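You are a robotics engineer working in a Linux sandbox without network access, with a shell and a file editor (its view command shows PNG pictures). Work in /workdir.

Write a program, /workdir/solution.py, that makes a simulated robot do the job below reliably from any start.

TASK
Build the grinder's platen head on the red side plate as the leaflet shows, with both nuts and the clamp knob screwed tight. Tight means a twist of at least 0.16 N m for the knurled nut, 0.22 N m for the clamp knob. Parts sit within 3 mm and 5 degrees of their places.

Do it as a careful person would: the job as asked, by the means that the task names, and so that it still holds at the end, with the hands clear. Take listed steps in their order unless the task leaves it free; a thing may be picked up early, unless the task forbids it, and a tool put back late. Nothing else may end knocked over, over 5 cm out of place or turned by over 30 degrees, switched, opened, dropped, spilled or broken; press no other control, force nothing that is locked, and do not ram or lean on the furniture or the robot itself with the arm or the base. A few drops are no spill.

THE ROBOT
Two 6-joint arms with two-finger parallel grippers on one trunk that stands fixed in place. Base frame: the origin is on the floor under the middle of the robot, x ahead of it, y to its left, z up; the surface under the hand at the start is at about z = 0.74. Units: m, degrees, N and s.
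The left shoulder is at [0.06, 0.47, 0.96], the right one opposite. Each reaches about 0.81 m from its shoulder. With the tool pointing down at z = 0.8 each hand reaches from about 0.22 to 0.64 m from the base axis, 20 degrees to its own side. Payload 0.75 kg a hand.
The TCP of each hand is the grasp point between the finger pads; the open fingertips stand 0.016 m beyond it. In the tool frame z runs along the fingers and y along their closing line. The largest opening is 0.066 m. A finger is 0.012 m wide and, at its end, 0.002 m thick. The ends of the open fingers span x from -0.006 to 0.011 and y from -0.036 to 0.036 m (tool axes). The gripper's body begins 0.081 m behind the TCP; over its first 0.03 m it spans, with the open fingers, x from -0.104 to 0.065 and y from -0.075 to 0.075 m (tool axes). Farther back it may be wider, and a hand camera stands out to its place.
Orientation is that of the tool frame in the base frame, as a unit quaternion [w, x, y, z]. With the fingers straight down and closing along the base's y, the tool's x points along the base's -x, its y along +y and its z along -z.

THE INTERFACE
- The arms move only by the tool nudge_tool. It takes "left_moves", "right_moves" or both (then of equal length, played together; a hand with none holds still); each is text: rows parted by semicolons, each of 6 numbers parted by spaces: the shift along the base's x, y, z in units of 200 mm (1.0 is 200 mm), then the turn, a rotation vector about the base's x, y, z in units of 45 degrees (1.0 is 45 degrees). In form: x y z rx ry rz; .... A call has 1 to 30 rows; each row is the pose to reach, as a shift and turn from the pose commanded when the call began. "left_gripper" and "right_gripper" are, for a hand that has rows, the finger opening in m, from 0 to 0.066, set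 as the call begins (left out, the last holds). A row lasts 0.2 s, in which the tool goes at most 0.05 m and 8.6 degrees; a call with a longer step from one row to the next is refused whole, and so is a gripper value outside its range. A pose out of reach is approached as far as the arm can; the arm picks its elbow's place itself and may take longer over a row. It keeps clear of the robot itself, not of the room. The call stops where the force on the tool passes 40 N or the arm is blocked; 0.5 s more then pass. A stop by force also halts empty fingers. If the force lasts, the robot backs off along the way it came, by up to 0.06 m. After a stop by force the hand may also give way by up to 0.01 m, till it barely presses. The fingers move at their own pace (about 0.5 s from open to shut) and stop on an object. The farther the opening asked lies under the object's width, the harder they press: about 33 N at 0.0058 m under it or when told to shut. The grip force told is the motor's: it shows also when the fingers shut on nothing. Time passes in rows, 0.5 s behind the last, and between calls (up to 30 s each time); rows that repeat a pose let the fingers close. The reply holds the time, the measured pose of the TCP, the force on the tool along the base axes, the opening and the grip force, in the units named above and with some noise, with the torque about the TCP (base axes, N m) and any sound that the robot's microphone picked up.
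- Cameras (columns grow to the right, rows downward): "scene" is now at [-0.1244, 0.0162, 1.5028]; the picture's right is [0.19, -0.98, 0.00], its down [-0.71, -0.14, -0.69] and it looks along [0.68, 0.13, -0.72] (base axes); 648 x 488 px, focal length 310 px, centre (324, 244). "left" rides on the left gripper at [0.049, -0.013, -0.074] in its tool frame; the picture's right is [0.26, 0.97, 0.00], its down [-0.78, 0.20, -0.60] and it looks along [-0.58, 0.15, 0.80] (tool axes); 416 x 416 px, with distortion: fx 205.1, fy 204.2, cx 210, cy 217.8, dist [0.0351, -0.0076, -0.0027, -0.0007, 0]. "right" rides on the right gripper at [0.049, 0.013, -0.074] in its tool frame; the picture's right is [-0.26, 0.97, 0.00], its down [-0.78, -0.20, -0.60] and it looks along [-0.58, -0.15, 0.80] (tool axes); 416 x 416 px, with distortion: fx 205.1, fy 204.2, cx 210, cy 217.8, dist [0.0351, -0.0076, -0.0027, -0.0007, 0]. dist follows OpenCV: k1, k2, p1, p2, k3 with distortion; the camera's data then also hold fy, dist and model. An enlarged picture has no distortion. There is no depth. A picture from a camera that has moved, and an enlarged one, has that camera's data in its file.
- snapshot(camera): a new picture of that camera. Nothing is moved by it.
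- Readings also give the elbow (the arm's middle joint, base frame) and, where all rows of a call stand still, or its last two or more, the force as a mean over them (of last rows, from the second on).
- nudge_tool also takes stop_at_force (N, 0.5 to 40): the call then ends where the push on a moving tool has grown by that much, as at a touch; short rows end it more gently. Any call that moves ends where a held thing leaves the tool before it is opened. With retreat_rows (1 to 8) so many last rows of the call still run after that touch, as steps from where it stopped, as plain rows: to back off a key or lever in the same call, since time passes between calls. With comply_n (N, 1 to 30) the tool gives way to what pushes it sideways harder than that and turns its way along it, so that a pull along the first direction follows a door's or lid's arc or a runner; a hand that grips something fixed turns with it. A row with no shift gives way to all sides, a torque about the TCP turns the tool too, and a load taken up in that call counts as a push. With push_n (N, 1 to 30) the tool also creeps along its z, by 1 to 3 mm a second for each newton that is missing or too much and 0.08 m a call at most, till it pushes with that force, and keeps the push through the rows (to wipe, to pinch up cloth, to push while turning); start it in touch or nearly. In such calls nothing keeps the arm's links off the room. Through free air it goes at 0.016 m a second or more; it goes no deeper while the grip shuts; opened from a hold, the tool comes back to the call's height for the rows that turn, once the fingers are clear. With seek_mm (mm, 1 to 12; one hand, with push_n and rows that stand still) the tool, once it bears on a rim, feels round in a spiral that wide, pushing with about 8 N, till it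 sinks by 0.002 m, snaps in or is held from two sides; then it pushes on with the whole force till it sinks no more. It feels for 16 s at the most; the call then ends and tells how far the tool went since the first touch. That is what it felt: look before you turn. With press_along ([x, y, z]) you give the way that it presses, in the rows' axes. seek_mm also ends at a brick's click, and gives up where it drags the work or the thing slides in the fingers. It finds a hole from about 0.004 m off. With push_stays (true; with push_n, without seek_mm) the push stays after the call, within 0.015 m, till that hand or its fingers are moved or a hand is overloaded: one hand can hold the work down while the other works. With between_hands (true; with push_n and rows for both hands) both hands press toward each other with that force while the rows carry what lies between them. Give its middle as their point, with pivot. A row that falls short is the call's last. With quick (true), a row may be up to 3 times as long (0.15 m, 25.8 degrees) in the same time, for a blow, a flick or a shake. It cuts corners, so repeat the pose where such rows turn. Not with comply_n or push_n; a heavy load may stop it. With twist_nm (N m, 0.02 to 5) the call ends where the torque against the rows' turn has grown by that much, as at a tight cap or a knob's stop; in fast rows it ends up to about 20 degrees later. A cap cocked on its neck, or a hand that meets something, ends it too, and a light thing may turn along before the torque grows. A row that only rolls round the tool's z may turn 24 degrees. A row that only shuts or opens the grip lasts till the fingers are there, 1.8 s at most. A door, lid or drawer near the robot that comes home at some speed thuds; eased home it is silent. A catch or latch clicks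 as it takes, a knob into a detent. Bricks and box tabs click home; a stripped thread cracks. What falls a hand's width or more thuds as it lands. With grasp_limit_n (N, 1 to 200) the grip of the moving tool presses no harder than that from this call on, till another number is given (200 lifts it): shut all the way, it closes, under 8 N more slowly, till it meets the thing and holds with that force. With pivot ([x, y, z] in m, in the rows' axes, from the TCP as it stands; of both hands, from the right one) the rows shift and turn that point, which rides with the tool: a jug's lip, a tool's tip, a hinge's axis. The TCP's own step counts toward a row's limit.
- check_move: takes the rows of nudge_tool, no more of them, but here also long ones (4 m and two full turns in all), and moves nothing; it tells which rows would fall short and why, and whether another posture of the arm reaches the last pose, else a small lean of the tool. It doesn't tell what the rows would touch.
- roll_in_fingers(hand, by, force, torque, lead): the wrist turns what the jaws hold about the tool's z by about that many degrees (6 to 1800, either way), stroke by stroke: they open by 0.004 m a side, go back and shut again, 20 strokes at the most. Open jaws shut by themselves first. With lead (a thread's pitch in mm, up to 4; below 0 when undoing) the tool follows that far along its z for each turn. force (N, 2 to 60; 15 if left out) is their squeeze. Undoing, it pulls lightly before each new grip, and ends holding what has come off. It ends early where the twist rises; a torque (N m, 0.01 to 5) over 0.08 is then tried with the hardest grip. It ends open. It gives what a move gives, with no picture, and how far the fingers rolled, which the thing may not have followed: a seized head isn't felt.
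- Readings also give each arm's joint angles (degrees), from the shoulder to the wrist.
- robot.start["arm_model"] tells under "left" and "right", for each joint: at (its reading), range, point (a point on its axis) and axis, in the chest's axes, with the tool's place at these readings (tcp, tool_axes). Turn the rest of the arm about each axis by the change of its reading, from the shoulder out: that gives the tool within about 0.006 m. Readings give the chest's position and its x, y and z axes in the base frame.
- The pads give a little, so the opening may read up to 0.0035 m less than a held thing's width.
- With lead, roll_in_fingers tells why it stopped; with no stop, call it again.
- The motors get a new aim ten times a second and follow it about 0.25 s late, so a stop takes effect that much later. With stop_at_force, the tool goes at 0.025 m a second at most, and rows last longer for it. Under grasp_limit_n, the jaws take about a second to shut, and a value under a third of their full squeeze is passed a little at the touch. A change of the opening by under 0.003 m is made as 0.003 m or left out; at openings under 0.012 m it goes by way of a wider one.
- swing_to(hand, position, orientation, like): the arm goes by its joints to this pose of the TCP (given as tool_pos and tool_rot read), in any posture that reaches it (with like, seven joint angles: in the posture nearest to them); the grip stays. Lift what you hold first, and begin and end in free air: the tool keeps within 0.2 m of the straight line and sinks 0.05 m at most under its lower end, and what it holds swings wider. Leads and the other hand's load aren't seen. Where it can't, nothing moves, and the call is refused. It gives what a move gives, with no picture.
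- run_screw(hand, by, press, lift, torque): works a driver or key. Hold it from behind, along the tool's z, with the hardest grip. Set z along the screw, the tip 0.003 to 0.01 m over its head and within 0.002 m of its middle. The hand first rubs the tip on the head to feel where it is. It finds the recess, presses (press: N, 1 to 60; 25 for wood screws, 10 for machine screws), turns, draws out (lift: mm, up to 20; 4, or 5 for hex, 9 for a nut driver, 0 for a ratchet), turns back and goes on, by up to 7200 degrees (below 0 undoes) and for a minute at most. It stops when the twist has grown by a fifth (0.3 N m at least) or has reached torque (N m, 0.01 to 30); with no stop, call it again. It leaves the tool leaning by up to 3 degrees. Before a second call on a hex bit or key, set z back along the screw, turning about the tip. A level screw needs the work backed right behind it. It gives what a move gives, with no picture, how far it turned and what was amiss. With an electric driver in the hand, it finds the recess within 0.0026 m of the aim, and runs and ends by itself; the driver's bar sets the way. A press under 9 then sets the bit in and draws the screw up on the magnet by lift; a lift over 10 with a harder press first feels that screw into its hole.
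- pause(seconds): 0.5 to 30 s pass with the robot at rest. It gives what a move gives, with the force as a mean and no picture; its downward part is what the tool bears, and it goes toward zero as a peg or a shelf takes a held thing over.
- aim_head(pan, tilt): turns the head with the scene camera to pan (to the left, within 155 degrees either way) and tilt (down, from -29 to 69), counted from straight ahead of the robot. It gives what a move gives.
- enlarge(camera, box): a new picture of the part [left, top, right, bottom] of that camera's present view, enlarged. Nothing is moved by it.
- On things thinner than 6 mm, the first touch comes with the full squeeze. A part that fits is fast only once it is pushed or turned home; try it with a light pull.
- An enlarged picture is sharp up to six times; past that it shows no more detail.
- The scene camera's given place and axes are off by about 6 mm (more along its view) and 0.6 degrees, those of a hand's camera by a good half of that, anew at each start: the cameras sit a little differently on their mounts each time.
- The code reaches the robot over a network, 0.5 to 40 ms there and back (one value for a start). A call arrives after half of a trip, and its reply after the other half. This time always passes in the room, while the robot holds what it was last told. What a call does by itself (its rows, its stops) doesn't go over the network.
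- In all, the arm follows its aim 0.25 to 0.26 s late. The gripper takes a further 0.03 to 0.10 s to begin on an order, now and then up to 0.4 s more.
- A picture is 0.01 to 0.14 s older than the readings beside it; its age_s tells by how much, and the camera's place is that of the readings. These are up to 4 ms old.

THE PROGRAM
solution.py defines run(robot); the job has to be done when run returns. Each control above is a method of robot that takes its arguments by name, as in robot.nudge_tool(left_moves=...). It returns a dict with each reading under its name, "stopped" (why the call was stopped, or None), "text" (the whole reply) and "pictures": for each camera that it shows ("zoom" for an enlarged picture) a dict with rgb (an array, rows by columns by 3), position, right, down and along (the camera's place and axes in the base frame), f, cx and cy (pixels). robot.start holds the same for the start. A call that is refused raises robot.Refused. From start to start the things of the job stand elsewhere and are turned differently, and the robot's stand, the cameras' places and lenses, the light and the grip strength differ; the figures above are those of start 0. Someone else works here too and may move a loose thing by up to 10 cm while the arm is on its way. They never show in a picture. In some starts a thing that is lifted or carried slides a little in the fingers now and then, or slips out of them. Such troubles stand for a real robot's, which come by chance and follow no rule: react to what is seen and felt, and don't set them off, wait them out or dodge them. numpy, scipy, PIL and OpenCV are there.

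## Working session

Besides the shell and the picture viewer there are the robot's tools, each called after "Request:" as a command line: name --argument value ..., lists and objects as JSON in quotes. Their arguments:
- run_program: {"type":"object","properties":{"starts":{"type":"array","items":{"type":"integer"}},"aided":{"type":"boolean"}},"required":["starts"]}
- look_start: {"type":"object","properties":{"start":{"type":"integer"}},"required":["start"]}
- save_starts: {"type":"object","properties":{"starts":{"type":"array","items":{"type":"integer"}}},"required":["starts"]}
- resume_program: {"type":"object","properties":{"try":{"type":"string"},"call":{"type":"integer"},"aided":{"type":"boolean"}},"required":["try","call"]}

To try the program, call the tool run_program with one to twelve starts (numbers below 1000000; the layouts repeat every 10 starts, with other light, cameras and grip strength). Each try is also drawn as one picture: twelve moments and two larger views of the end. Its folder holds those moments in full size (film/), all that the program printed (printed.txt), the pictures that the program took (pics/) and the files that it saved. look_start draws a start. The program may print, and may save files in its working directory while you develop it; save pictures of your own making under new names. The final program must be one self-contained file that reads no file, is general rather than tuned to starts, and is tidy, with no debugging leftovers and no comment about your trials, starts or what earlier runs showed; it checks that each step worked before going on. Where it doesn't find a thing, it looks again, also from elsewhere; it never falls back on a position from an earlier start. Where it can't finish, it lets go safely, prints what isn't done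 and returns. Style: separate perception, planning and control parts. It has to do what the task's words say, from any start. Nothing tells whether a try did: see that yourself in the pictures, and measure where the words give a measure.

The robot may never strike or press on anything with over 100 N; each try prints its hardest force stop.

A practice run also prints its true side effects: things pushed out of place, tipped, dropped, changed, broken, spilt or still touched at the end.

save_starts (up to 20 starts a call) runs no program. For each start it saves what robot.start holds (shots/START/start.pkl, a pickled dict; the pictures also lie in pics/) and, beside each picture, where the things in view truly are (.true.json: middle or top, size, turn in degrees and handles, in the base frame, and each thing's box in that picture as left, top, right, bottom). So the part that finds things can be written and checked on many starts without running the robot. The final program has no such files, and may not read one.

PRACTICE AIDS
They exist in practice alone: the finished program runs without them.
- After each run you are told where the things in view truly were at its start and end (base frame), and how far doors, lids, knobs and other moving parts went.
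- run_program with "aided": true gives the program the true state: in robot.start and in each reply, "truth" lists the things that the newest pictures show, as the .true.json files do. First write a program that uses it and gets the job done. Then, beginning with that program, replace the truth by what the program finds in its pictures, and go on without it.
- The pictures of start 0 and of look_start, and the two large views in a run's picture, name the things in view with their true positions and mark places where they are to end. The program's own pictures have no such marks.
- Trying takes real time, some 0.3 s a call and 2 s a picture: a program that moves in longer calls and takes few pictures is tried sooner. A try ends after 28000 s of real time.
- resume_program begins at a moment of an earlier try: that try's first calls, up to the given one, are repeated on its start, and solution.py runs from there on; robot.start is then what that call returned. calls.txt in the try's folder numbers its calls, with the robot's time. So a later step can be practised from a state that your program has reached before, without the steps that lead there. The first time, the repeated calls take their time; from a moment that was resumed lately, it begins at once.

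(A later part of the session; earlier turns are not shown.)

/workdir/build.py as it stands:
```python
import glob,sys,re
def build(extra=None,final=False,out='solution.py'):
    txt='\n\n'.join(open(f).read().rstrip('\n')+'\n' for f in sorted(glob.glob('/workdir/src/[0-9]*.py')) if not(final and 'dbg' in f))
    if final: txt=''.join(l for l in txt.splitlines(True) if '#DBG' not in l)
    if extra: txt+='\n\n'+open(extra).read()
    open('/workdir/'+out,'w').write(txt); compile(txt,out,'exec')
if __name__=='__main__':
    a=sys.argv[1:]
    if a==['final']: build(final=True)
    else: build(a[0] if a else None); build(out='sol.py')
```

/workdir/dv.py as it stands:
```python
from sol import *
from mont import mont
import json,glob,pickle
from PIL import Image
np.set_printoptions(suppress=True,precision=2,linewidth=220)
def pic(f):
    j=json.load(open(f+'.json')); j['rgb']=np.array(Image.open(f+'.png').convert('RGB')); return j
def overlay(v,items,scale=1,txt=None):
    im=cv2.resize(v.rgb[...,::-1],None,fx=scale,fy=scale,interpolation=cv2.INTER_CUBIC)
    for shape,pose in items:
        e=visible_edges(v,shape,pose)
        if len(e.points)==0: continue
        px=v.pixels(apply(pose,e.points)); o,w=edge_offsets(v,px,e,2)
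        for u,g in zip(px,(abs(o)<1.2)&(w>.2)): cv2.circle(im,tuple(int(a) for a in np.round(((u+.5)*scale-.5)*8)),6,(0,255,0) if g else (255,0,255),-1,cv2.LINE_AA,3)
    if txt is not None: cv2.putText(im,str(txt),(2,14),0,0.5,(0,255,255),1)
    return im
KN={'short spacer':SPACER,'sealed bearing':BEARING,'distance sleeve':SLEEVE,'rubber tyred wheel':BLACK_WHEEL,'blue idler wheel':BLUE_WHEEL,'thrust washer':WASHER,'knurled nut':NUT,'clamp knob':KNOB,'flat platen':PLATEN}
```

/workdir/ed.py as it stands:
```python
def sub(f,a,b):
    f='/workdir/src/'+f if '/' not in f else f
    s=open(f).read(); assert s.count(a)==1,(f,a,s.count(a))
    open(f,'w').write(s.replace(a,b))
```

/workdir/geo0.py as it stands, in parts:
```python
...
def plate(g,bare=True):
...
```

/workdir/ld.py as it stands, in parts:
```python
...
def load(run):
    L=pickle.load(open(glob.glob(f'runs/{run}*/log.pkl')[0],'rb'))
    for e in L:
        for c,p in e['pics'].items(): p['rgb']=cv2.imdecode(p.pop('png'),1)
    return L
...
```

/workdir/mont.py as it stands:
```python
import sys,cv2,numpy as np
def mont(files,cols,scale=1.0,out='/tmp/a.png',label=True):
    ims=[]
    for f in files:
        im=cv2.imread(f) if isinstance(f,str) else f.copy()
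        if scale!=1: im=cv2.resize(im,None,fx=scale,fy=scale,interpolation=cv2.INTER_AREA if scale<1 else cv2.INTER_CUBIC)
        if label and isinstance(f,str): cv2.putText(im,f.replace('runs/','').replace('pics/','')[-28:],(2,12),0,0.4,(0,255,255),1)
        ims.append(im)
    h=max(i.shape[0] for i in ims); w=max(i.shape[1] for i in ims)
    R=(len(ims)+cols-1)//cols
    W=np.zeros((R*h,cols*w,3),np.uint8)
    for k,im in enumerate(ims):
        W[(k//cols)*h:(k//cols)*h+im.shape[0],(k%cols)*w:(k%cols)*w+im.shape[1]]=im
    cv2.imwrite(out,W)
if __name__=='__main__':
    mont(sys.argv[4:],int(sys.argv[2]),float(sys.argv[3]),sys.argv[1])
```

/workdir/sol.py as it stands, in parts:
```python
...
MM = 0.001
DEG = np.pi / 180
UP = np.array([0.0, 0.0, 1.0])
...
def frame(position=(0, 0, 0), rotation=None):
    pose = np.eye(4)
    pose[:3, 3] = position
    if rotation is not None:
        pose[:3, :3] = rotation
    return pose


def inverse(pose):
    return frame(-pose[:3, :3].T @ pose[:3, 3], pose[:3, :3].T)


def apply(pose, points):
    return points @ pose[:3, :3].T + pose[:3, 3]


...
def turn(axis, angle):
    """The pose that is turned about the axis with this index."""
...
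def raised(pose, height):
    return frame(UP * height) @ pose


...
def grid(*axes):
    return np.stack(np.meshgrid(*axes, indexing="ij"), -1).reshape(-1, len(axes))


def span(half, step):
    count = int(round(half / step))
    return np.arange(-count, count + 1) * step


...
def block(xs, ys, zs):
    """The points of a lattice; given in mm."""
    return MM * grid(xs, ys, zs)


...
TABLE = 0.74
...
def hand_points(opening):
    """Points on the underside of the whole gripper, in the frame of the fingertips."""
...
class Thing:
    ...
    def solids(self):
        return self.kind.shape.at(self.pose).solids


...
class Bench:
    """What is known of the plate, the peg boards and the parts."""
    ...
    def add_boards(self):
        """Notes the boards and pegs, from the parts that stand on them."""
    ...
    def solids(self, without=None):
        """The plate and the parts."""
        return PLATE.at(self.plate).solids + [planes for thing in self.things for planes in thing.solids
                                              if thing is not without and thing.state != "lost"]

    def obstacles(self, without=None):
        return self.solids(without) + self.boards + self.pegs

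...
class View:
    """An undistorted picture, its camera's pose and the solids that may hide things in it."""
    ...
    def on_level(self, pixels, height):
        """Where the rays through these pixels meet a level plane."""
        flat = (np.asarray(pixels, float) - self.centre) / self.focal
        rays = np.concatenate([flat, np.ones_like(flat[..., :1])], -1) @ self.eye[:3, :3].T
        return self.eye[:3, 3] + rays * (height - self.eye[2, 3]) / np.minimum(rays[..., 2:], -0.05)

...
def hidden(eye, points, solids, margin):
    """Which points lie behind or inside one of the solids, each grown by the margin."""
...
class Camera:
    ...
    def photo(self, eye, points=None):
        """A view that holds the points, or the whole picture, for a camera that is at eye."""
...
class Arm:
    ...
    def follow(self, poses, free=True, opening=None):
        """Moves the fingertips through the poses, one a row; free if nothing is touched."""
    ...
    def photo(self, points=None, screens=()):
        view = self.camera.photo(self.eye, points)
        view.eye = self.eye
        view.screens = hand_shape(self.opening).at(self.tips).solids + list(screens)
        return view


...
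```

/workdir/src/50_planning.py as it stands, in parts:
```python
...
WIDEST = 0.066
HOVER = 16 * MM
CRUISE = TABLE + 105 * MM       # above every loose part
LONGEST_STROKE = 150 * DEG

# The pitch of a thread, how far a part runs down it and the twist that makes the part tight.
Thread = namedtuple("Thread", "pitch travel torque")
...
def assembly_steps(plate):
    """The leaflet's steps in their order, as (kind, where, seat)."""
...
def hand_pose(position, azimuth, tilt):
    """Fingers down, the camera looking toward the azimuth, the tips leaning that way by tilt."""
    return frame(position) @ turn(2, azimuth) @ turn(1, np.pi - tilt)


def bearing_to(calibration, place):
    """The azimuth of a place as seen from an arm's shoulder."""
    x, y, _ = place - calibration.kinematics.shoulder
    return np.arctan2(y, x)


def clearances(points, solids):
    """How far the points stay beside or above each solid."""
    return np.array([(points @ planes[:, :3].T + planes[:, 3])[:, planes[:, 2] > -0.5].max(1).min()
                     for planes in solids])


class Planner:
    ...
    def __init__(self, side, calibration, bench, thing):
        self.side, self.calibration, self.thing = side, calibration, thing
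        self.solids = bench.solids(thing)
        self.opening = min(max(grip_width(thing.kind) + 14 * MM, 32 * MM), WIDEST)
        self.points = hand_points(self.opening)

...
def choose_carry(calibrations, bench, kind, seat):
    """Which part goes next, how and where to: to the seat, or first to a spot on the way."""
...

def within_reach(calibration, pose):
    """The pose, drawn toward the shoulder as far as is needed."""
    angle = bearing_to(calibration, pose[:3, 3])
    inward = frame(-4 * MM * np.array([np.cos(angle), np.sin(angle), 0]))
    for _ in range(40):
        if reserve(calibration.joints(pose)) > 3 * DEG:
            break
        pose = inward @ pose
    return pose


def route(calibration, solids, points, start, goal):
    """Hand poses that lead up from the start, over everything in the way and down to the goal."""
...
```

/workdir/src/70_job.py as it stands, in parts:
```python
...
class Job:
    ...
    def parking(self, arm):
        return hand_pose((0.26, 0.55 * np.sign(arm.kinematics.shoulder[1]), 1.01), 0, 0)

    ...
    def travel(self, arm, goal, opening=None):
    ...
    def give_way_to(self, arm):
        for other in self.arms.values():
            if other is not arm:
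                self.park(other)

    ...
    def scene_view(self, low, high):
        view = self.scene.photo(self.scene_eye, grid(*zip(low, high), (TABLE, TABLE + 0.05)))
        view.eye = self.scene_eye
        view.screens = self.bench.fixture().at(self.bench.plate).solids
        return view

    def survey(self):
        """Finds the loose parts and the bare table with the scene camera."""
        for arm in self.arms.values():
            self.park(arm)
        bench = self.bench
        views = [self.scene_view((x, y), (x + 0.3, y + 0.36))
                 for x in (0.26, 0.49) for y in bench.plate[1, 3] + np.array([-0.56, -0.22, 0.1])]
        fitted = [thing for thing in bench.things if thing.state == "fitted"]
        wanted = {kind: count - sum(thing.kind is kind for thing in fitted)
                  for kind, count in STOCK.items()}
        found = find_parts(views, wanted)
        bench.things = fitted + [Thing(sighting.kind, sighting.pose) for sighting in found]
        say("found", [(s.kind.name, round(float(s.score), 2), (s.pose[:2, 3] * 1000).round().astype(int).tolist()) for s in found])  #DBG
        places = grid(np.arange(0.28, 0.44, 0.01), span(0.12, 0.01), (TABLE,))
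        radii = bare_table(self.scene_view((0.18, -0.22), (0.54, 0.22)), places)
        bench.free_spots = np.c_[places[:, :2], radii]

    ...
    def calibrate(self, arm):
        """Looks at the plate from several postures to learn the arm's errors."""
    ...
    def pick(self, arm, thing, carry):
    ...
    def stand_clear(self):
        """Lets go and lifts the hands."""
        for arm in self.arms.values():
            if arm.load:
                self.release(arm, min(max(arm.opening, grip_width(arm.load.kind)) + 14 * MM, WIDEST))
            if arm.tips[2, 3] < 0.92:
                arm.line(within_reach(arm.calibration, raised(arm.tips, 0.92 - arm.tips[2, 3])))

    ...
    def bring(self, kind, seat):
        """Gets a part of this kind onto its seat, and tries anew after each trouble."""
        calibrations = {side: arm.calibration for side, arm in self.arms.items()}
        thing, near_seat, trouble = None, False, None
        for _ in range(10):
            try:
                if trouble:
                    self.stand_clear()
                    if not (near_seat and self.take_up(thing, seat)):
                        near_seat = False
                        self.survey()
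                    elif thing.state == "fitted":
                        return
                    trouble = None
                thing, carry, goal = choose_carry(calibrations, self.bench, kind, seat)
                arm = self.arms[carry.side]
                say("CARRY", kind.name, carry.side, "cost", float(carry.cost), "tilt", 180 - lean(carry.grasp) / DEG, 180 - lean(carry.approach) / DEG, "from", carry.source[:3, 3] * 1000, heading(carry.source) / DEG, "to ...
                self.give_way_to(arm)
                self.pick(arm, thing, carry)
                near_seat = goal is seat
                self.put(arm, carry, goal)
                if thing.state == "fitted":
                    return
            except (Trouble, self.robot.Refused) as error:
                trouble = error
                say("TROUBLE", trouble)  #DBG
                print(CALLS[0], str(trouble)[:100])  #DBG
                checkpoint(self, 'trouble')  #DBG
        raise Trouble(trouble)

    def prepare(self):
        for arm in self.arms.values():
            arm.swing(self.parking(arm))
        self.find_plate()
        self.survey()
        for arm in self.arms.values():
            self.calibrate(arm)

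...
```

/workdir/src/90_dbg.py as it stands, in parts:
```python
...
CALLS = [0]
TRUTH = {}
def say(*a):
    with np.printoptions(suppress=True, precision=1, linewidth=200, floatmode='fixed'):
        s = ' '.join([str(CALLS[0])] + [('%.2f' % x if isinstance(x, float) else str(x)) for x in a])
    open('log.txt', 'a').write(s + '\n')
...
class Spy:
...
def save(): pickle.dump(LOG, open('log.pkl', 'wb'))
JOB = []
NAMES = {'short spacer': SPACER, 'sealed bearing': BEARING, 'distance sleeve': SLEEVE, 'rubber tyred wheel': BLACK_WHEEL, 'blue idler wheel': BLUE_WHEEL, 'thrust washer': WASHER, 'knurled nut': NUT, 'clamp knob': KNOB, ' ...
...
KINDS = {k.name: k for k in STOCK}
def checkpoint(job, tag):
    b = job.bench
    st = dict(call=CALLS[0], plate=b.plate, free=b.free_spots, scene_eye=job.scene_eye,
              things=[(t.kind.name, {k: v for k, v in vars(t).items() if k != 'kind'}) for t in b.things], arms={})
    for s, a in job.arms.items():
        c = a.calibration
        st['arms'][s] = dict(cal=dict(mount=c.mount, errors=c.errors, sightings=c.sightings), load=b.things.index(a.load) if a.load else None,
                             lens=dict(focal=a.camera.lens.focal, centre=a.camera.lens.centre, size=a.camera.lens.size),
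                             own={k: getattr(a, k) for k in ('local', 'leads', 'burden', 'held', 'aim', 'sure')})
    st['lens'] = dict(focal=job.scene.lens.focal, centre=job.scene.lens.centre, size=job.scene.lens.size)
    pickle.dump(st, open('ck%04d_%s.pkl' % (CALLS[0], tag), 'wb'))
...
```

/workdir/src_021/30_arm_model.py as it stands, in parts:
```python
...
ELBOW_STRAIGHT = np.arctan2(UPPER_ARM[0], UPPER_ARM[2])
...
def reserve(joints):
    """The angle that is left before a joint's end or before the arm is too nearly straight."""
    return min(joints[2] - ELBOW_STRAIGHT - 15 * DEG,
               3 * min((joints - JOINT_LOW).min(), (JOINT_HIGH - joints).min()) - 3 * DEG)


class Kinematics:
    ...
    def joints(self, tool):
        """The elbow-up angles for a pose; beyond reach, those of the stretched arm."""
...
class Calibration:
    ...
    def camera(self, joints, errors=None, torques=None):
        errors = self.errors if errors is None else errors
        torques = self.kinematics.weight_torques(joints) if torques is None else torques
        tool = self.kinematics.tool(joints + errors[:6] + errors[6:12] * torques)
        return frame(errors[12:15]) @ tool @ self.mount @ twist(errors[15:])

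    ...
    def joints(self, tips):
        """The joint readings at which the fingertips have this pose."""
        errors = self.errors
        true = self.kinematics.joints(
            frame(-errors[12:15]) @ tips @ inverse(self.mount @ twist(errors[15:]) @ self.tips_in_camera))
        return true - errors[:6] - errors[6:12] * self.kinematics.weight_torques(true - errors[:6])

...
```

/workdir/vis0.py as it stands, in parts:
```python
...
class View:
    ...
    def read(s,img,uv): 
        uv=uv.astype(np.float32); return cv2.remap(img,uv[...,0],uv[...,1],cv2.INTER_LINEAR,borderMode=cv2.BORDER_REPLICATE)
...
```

```bash
cd /workdir && python3 - <<'EOF'
import pickle
L=pickle.load(open('runs/021_start3/log.pkl','rb'))
T=[l for l in L if l['what']=='truth'][-1]['truth']
for t in T: print(t)
EOF
ls runs/021_start3 | grep -v '^v0' | head -30; du -sh runs/021_start3 runs; df -h . | tail -1
```

```text
{'name': 'short spacer', 'centre': [0.49, 0.19, 0.802], 'size': [0.02, 0.02, 0.012], 'yaw': -141.0, 'tilt': 0, 'foot_top_z': [0.796, 0.808]}
{'name': 'sealed bearing', 'centre': [0.49, 0.01, 0.813], 'size': [0.032, 0.032, 0.01], 'yaw': -172.0, 'tilt': 0, 'foot_top_z': [0.808, 0.818]}
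{'name': 'distance sleeve', 'centre': [0.49, 0.189, 0.836], 'size': [0.018, 0.018, 0.036], 'yaw': -63.0, 'tilt': 0, 'foot_top_z': [0.818, 0.854]}
{'name': 'rubber tyred wheel', 'centre': [0.414, -0.253, 0.764], 'size': [0.051, 0.051, 0.048], 'yaw': -57.0, 'tilt': 0, 'foot_top_z': [0.74, 0.788]}
{'name': 'sealed bearing', 'centre': [0.56, 0.417, 0.762], 'size': [0.032, 0.032, 0.01], 'yaw': -126.0, 'tilt': 0, 'foot_top_z': [0.757, 0.767]}
{'name': 'thrust washer', 'centre': [0.61, 0.381, 0.759], 'size': [0.024, 0.024, 0.005], 'yaw': -126.0, 'tilt': 0, 'foot_top_z': [0.757, 0.762]}
{'name': 'short spacer', 'centre': [0.49, 0.01, 0.802], 'size': [0.02, 0.02, 0.012], 'yaw': -154.0, 'tilt': 0, 'foot_top_z': [0.796, 0.808]}
{'name': 'sealed bearing', 'centre': [0.49, 0.19, 0.813], 'size': [0.032, 0.032, 0.01], 'yaw': -149.0, 'tilt': 0, 'foot_top_z': [0.808, 0.818]}
{'name': 'distance sleeve', 'centre': [0.45, 0.095, 0.749], 'size': [0.018, 0.018, 0.036], 'yaw': -95.0, 'tilt': 90, 'foot_top_z': [0.738, 0.76]}
{'name': 'blue idler wheel', 'centre': [0.658, -0.241, 0.764], 'size': [0.051, 0.051, 0.048], 'yaw': -77.0, 'tilt': 0, 'foot_top_z': [0.74, 0.788]}
{'name': 'sealed bearing', 'centre': [0.523, 0.367, 0.762], 'size': [0.032, 0.032, 0.01], 'yaw': -126.0, 'tilt': 0, 'foot_top_z': [0.757, 0.767]}
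{'name': 'thrust washer', 'centre': [0.574, 0.331, 0.759], 'size': [0.024, 0.024, 0.005], 'yaw': -126.0, 'tilt': 0, 'foot_top_z': [0.757, 0.762]}
{'name': 'flat platen', 'centre': [0.628, -0.129, 0.772], 'size': [0.116, 0.057, 0.064], 'yaw': -97.0, 'tilt': 0, 'foot_top_z': [0.74, 0.804]}
{'name': 'knurled nut', 'centre': [0.478, -0.044, 0.764], 'size': [0.03, 0.03, 0.014], 'yaw': -118.0, 'tilt': 0, 'foot_top_z': [0.757, 0.771]}
{'name': 'knurled nut', 'centre': [0.449, -0.098, 0.764], 'size': [0.03, 0.03, 0.014], 'yaw': -118.0, 'tilt': 0, 'foot_top_z': [0.757, 0.771]}
{'name': 'clamp knob', 'centre': [0.537, 0.281, 0.795], 'size': [0.034, 0.034, 0.077], 'yaw': -126.0, 'tilt': 0, 'foot_top_z': [0.757, 0.834]}
calls.txt
ck0043_spacer.pkl
ck0074_spacer.pkl
ck0101_bearing.pkl
ck0125_bearing.pkl
ck0153_sleeve.pkl
ck0180_trouble.pkl
ck0239_sleeve.pkl
ck0239_trouble.pkl
ck0248_trouble.pkl
ck0255_trouble.pkl
ck0262_trouble.pkl
ck0269_trouble.pkl
ck0276_trouble.pkl
ck0283_trouble.pkl
ck0290_trouble.pkl
ck0297_trouble.pkl
ck0304_trouble.pkl
film
film.png
log.pkl
log.txt
pics
printed.txt
solution.py
58M	runs/021_start3
902M	runs
/dev/vda        252G  2.4G   79G   3% /
```

View /workdir/shots/103/pics/000_scene.png

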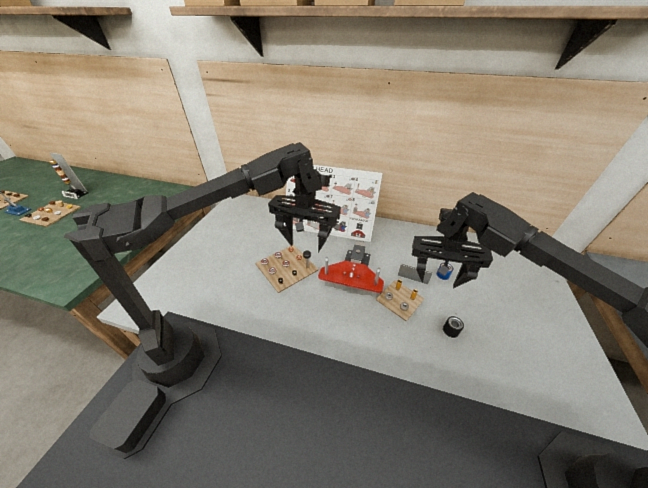

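```bash
cd /workdir && cat > /tmp/e.py <<'EOF'
from ed import sub
sub('30_arm_model.py','''    """The angle that is left before a joint's end or before the arm is too nearly straight."""
    return min(joints[2] - ELBOW_STRAIGHT - 15 * DEG,
''','''    """The angle that is left before a joint's end or before elbow or wrist is too nearly straight."""
    return min(joints[2] - ELBOW_STRAIGHT - 15 * DEG, 3 * (joints[4] - 10 * DEG),
''')
sub('50_planning.py','self.solids = bench.solids(thing)','self.solids = bench.solids(thing)')
sub('50_planning.py','def within_reach(','''def vantage(calibration, obstacles, target, distance):
    """The cost and the pose of a hand that points at a target from a distance and sees it."""
    options = [(np.inf, None)]
    probes = target + block((-10, 10), (-10, 10), (5,))
    for aside, tilt in grid(span(90, 30), (-10, 5, 20, 35, 50)) * DEG:
        pose = hand_pose(target, bearing_to(calibration, target) + aside, tilt) @ frame(-distance * UP)
        spare = reserve(calibration.joints(pose))
        if spare > 6 * DEG:
            body = apply(pose, hand_points(WIDEST))
            gap = min(clearances(body, obstacles).min(), body[:, 2].min() - TABLE)
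            eye = (pose @ inverse(calibration.tips_in_camera))[:3, 3]
            if gap > 15 * MM and body[:, 0].max() < LEAFLET:
                options.append((20 * hidden(eye, probes, obstacles, 0).mean() + (tilt / (25 * DEG)) ** 2
                                + (aside / (60 * DEG)) ** 2 + (max(20 * DEG - spare, 0) / (8 * DEG)) ** 2, pose))
    return min(options, key=first)


def within_reach(''')
sub('50_planning.py','LONGEST_STROKE = 150 * DEG\n','LONGEST_STROKE = 150 * DEG\nLEAFLET = 0.74                  # the hands stay nearer than the stand at the back\n')
sub('70_job.py','''        views = [self.scene_view((x, y), (x + 0.3, y + 0.36))
                 for x in (0.26, 0.49) for y in bench.plate[1, 3] + np.array([-0.56, -0.22, 0.1])]
''','''        views = [self.scene_view((x, y - 0.18), (x + 0.3, y + 0.18))
                 for x in (0.26, 0.49) for y in span(0.44, 0.22)]
''')
sub('70_job.py','''        self.survey()
        for arm in self.arms.values():
            self.calibrate(arm)''','''        self.survey()
        self.bench.add_boards()
        for arm in self.arms.values():
            self.calibrate(arm)''')
s=open('/workdir/src/90_dbg.py').read()
i=s.index('def checkpoint')
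s=s[:i]+'''def pack(job):
    b = job.bench
    cam = lambda c: dict(gains=c.gains, lens={k: getattr(c.lens, k) for k in ('focal', 'centre', 'size')})
    st = dict(call=CALLS[0], bench={k: v for k, v in vars(b).items() if k != 'things'}, scene=cam(job.scene),
              job={k: v for k, v in vars(job).items() if k not in ('robot', 'arms', 'scene', 'bench')},
              things=[(t.kind.name, {k: v for k, v in vars(t).items() if k != 'kind'}) for t in b.things], arms={})
    for s, a in job.arms.items():
        c = a.calibration
        st['arms'][s] = dict(cal=dict(mount=c.mount, errors=c.errors, sightings=list(c.sightings)), load=b.things.index(a.load) if a.load else None,
                             cam=cam(a.camera), own={k: getattr(a, k) for k in ('local', 'leads', 'burden', 'held', 'aim', 'sure')})
    return st
def checkpoint(job, tag):
    pickle.dump(pack(job), open('ck%04d_%s.pkl' % (CALLS[0], tag), 'wb'))
def unpack_bench(st):
    return Bench(things=[Thing(KINDS[n], **d) for n, d in st['things']], **st['bench'])
def restore(robot, blob):
    import base64, zlib
    global white_balance
    st = pickle.loads(zlib.decompress(base64.b64decode(blob)))
    CALLS[0] = st['call']
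    pic = dict(rgb=np.zeros((8, 8, 3), np.uint8), right=[1, 0, 0], down=[0, 1, 0], along=[0, 0, 1], position=[0, 0, 0], f=1, cx=1, cy=1)
    robot.start = dict(robot.start, pictures={k: pic for k in ('left', 'right', 'scene')})
    white_balance = lambda v: 1
    job = Job(robot)
    job.bench = unpack_bench(st); vars(job).update(st['job'])
    def cam(c, d): c.gains = d['gains']; vars(c.lens).update(d['lens'])
    cam(job.scene, st['scene'])
    for s, a in job.arms.items():
        d = st['arms'][s]
        vars(a.calibration).update(d['cal']); cam(a.camera, d['cam']); vars(a).update(d['own'])
        a.load = None if d['load'] is None else job.bench.things[d['load']]
    JOB[:] = [job]
    return job
'''
open('/workdir/src/90_dbg.py','w').write(s)
EOF
PYTHONPATH=. python3 /tmp/e.py
cat > x6.py <<'EOF'
# scatter practice: let parts go on their way, record where they land
def keep(view, gains, tag):
    return dict(tag=tag, rgb=view.rgb, eye=view.eye, focal=view.focal, centre=view.centre, gains=gains, screens=view.screens)

def scatter(job, rng):
    bench = job.bench
    cal = {s: a.calibration for s, a in job.arms.items()}
    steps = assembly_steps(bench.plate)
    order = list(rng.permutation(len(steps)))
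    used = []
    for n, k in enumerate(order):
        kind, where, seat = steps[k]
        arm = None
        try:
            for t in used: t.state = 'done'
            thing, carry, goal = choose_carry(cal, bench, kind, seat)
            arm = job.arms[carry.side]
            say('CARRY', kind.name, carry.side)
            job.give_way_to(arm)
            used.append(thing)
            job.pick(arm, thing, carry)
            points = np.vstack([hand_points(arm.opening), apply(arm.held, kind.skin)])
            arm.local = np.eye(4)
            way = route(arm.calibration, bench.solids(thing), points, arm.tips, raised(carry.goal, goal.entry + HOVER) @ inverse(arm.held))
            cut = int(rng.integers(2, 7)) if rng.random() < 0.65 else int(rng.integers(7, max(len(way) - 3, 8)))
            cut = min(cut, len(way) - 3)
            arm.follow(way[:cut], free=False)
            at = arm.tips @ arm.held
            wide = min(arm.opening + 0.012, WIDEST)
            arm.burden = 0.0
            arm.follow(way[cut:cut + 2], free=False, opening=wide)
        except (Trouble, job.robot.Refused) as e:
            say('TROUBLE', e)
            if arm is None or arm.load is None:
                job.stand_clear(); continue
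            at = arm.tips @ arm.held; cut = -1
        try:
            arm.load, arm.burden = None, 0.0
            thing.state = 'lost'
            job.robot.pause(seconds=3)
            before = TRUTH.get('all')
            job.travel(arm, job.parking(arm), WIDEST)
            job.scene.photo(None)
            T = TRUTH['now']
            others = [apply(t.pose, t.kind.middle) for t in bench.things if t.kind is kind and t is not thing]
            C = [t for t in T if NAMES.get(t['name']) is kind]
            for o in others:
                if C:
                    j = int(np.argmin([np.linalg.norm(t['centre'] - o) for t in C]))
                    if np.linalg.norm(C[j]['centre'] - o) < 0.02: C.pop(j)
            rec = dict(kind=kind.name, at=at, cut=cut, truth=T, me=C[0] if C else None, state=pack(job), views=[])
            say('DROP', kind.name, 'cut', cut, 'at', at[:3, 3] * 1000, 'landed', C and (C[0]['centre'], C[0]['tilt'], C[0]['yaw']))
            c = np.array(C[0]['centre']) if C else np.r_[at[:2, 3], TABLE + 0.01]
            tiles = sorted(((x, y) for x in (0.26, 0.49) for y in span(0.44, 0.22)), key=lambda p: np.hypot(p[0] + .15 - c[0], p[1] - c[1]))
            for x, y in tiles[:2]:
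                rec['views'].append(keep(job.scene_view((x, y - 0.18), (x + 0.3, y + 0.18)), job.scene.gains, 'tile'))
            aim = c + rng.normal(size=3) * [0.006, 0.006, 0.002]
            for dist in (0.15, 0.07):
                cost, pose, a = min(((*vantage(a.calibration, bench.obstacles(), aim, dist), a) for a in job.arms.values()), key=first)
                if pose is None:
                    say('no vantage', dist); continue
                job.give_way_to(a)
                job.travel(a, pose, WIDEST)
                rec['views'].append(keep(a.photo(None, bench.solids()), a.camera.gains, 'wide%d' % (dist * 1000)))
                if dist < 0.1:
                    m = kind.height / 2 + kind.radius * 0.8 + 0.02
                    rec['views'].append(keep(a.photo(aim + grid((-m, m), (-m, m), (-0.01, 0.01)), bench.solids()), a.camera.gains, 'close'))
                    rec['truth2'] = TRUTH['now']
            pickle.dump(rec, open('drop%02d.pkl' % n, 'wb'))
            if C:
                thing.pose = frame(c) @ turn(2, (C[0]['yaw'] + 90) * DEG) @ turn(1, C[0]['tilt'] * DEG) @ frame(-kind.middle)
                thing.state = 'done'
            else:
                used.remove(thing)
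        except (Trouble, job.robot.Refused) as e:
            say('TROUBLE2', e)
            job.stand_clear()

def run(robot):
    robot = Spy(robot)
    job = Job(robot)
    try:
        job.prepare()
        scatter(job, np.random.default_rng(int(abs(robot.start['pictures']['scene']['f']) * 1000)))
    except Trouble as t:
        print('Not done:', t)
    finally:
        save()
EOF
python3 build.py x6.py && python3 - <<'EOF'
import json,glob
for d in sorted(glob.glob('/workdir/shots/10?'))[:3]:
    T=json.load(open(d+'/pics/000_scene.true.json'))
    T=T if isinstance(T,list) else T.get('things',T)
    print([(t['name'],t['centre'],t['size']) for t in T if t['name'] not in ('short spacer','sealed bearing','distance sleeve','rubber tyred wheel','blue idler wheel','thrust washer','knurled nut','clamp knob','flat platen')])
EOF
sed -n 1,30p runs/021_start1/printed.txt; tail -20 runs/021_start1/calls.txt
```

```text
[]
[]
[]
1149 2060.4 s nudge_tool
1150 2061.8 s nudge_tool
1151 2063.2 s nudge_tool
1152 2064.7 s nudge_tool
1153 2065.8 s nudge_tool
1154 2067.4 s nudge_tool
1155 2069.1 s nudge_tool
1156 2070.4 s nudge_tool
1157 2072.0 s nudge_tool
1158 2073.1 s nudge_tool
1159 2074.6 s nudge_tool
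1160 2076.4 s nudge_tool
1161 2077.9 s nudge_tool
1162 2079.0 s nudge_tool
1163 2080.6 s nudge_tool
1164 2082.3 s nudge_tool
1165 2082.3 s enlarge
1166 2084.1 s nudge_tool
1167 2084.1 s enlarge
1168 2090.5 s nudge_tool
```

```bash
cd /workdir && python3 build.py >/dev/null && python3 - <<'EOF'
from dv import *
for s in range(101,111):
    p=pic('shots/%d/pics/000_scene'%s); v=View(p)
    if s==103: print(v.on_level([(372,241),(325,236),(160,318),(98,311),(640,435),(560,277),(222,196),(420,352)],TABLE))
EOF
python3 build.py x6.py
```

```text
[[ 0.76  0.05  0.74]
 [ 0.73  0.26  0.74]
 [ 0.17  0.68  0.74]
 [ 0.14  0.91  0.74]
 [ 0.23 -0.68  0.74]
 [ 0.75 -0.68  0.74]
 [ 0.9   0.91  0.74]
 [ 0.29 -0.16  0.74]]
```

```bash
cd /workdir && sed -i 's/^LEAFLET = 0.74 /LEAFLET = 0.72 /' src/50_planning.py && python3 build.py x6.py
```

```text
(no output)
```

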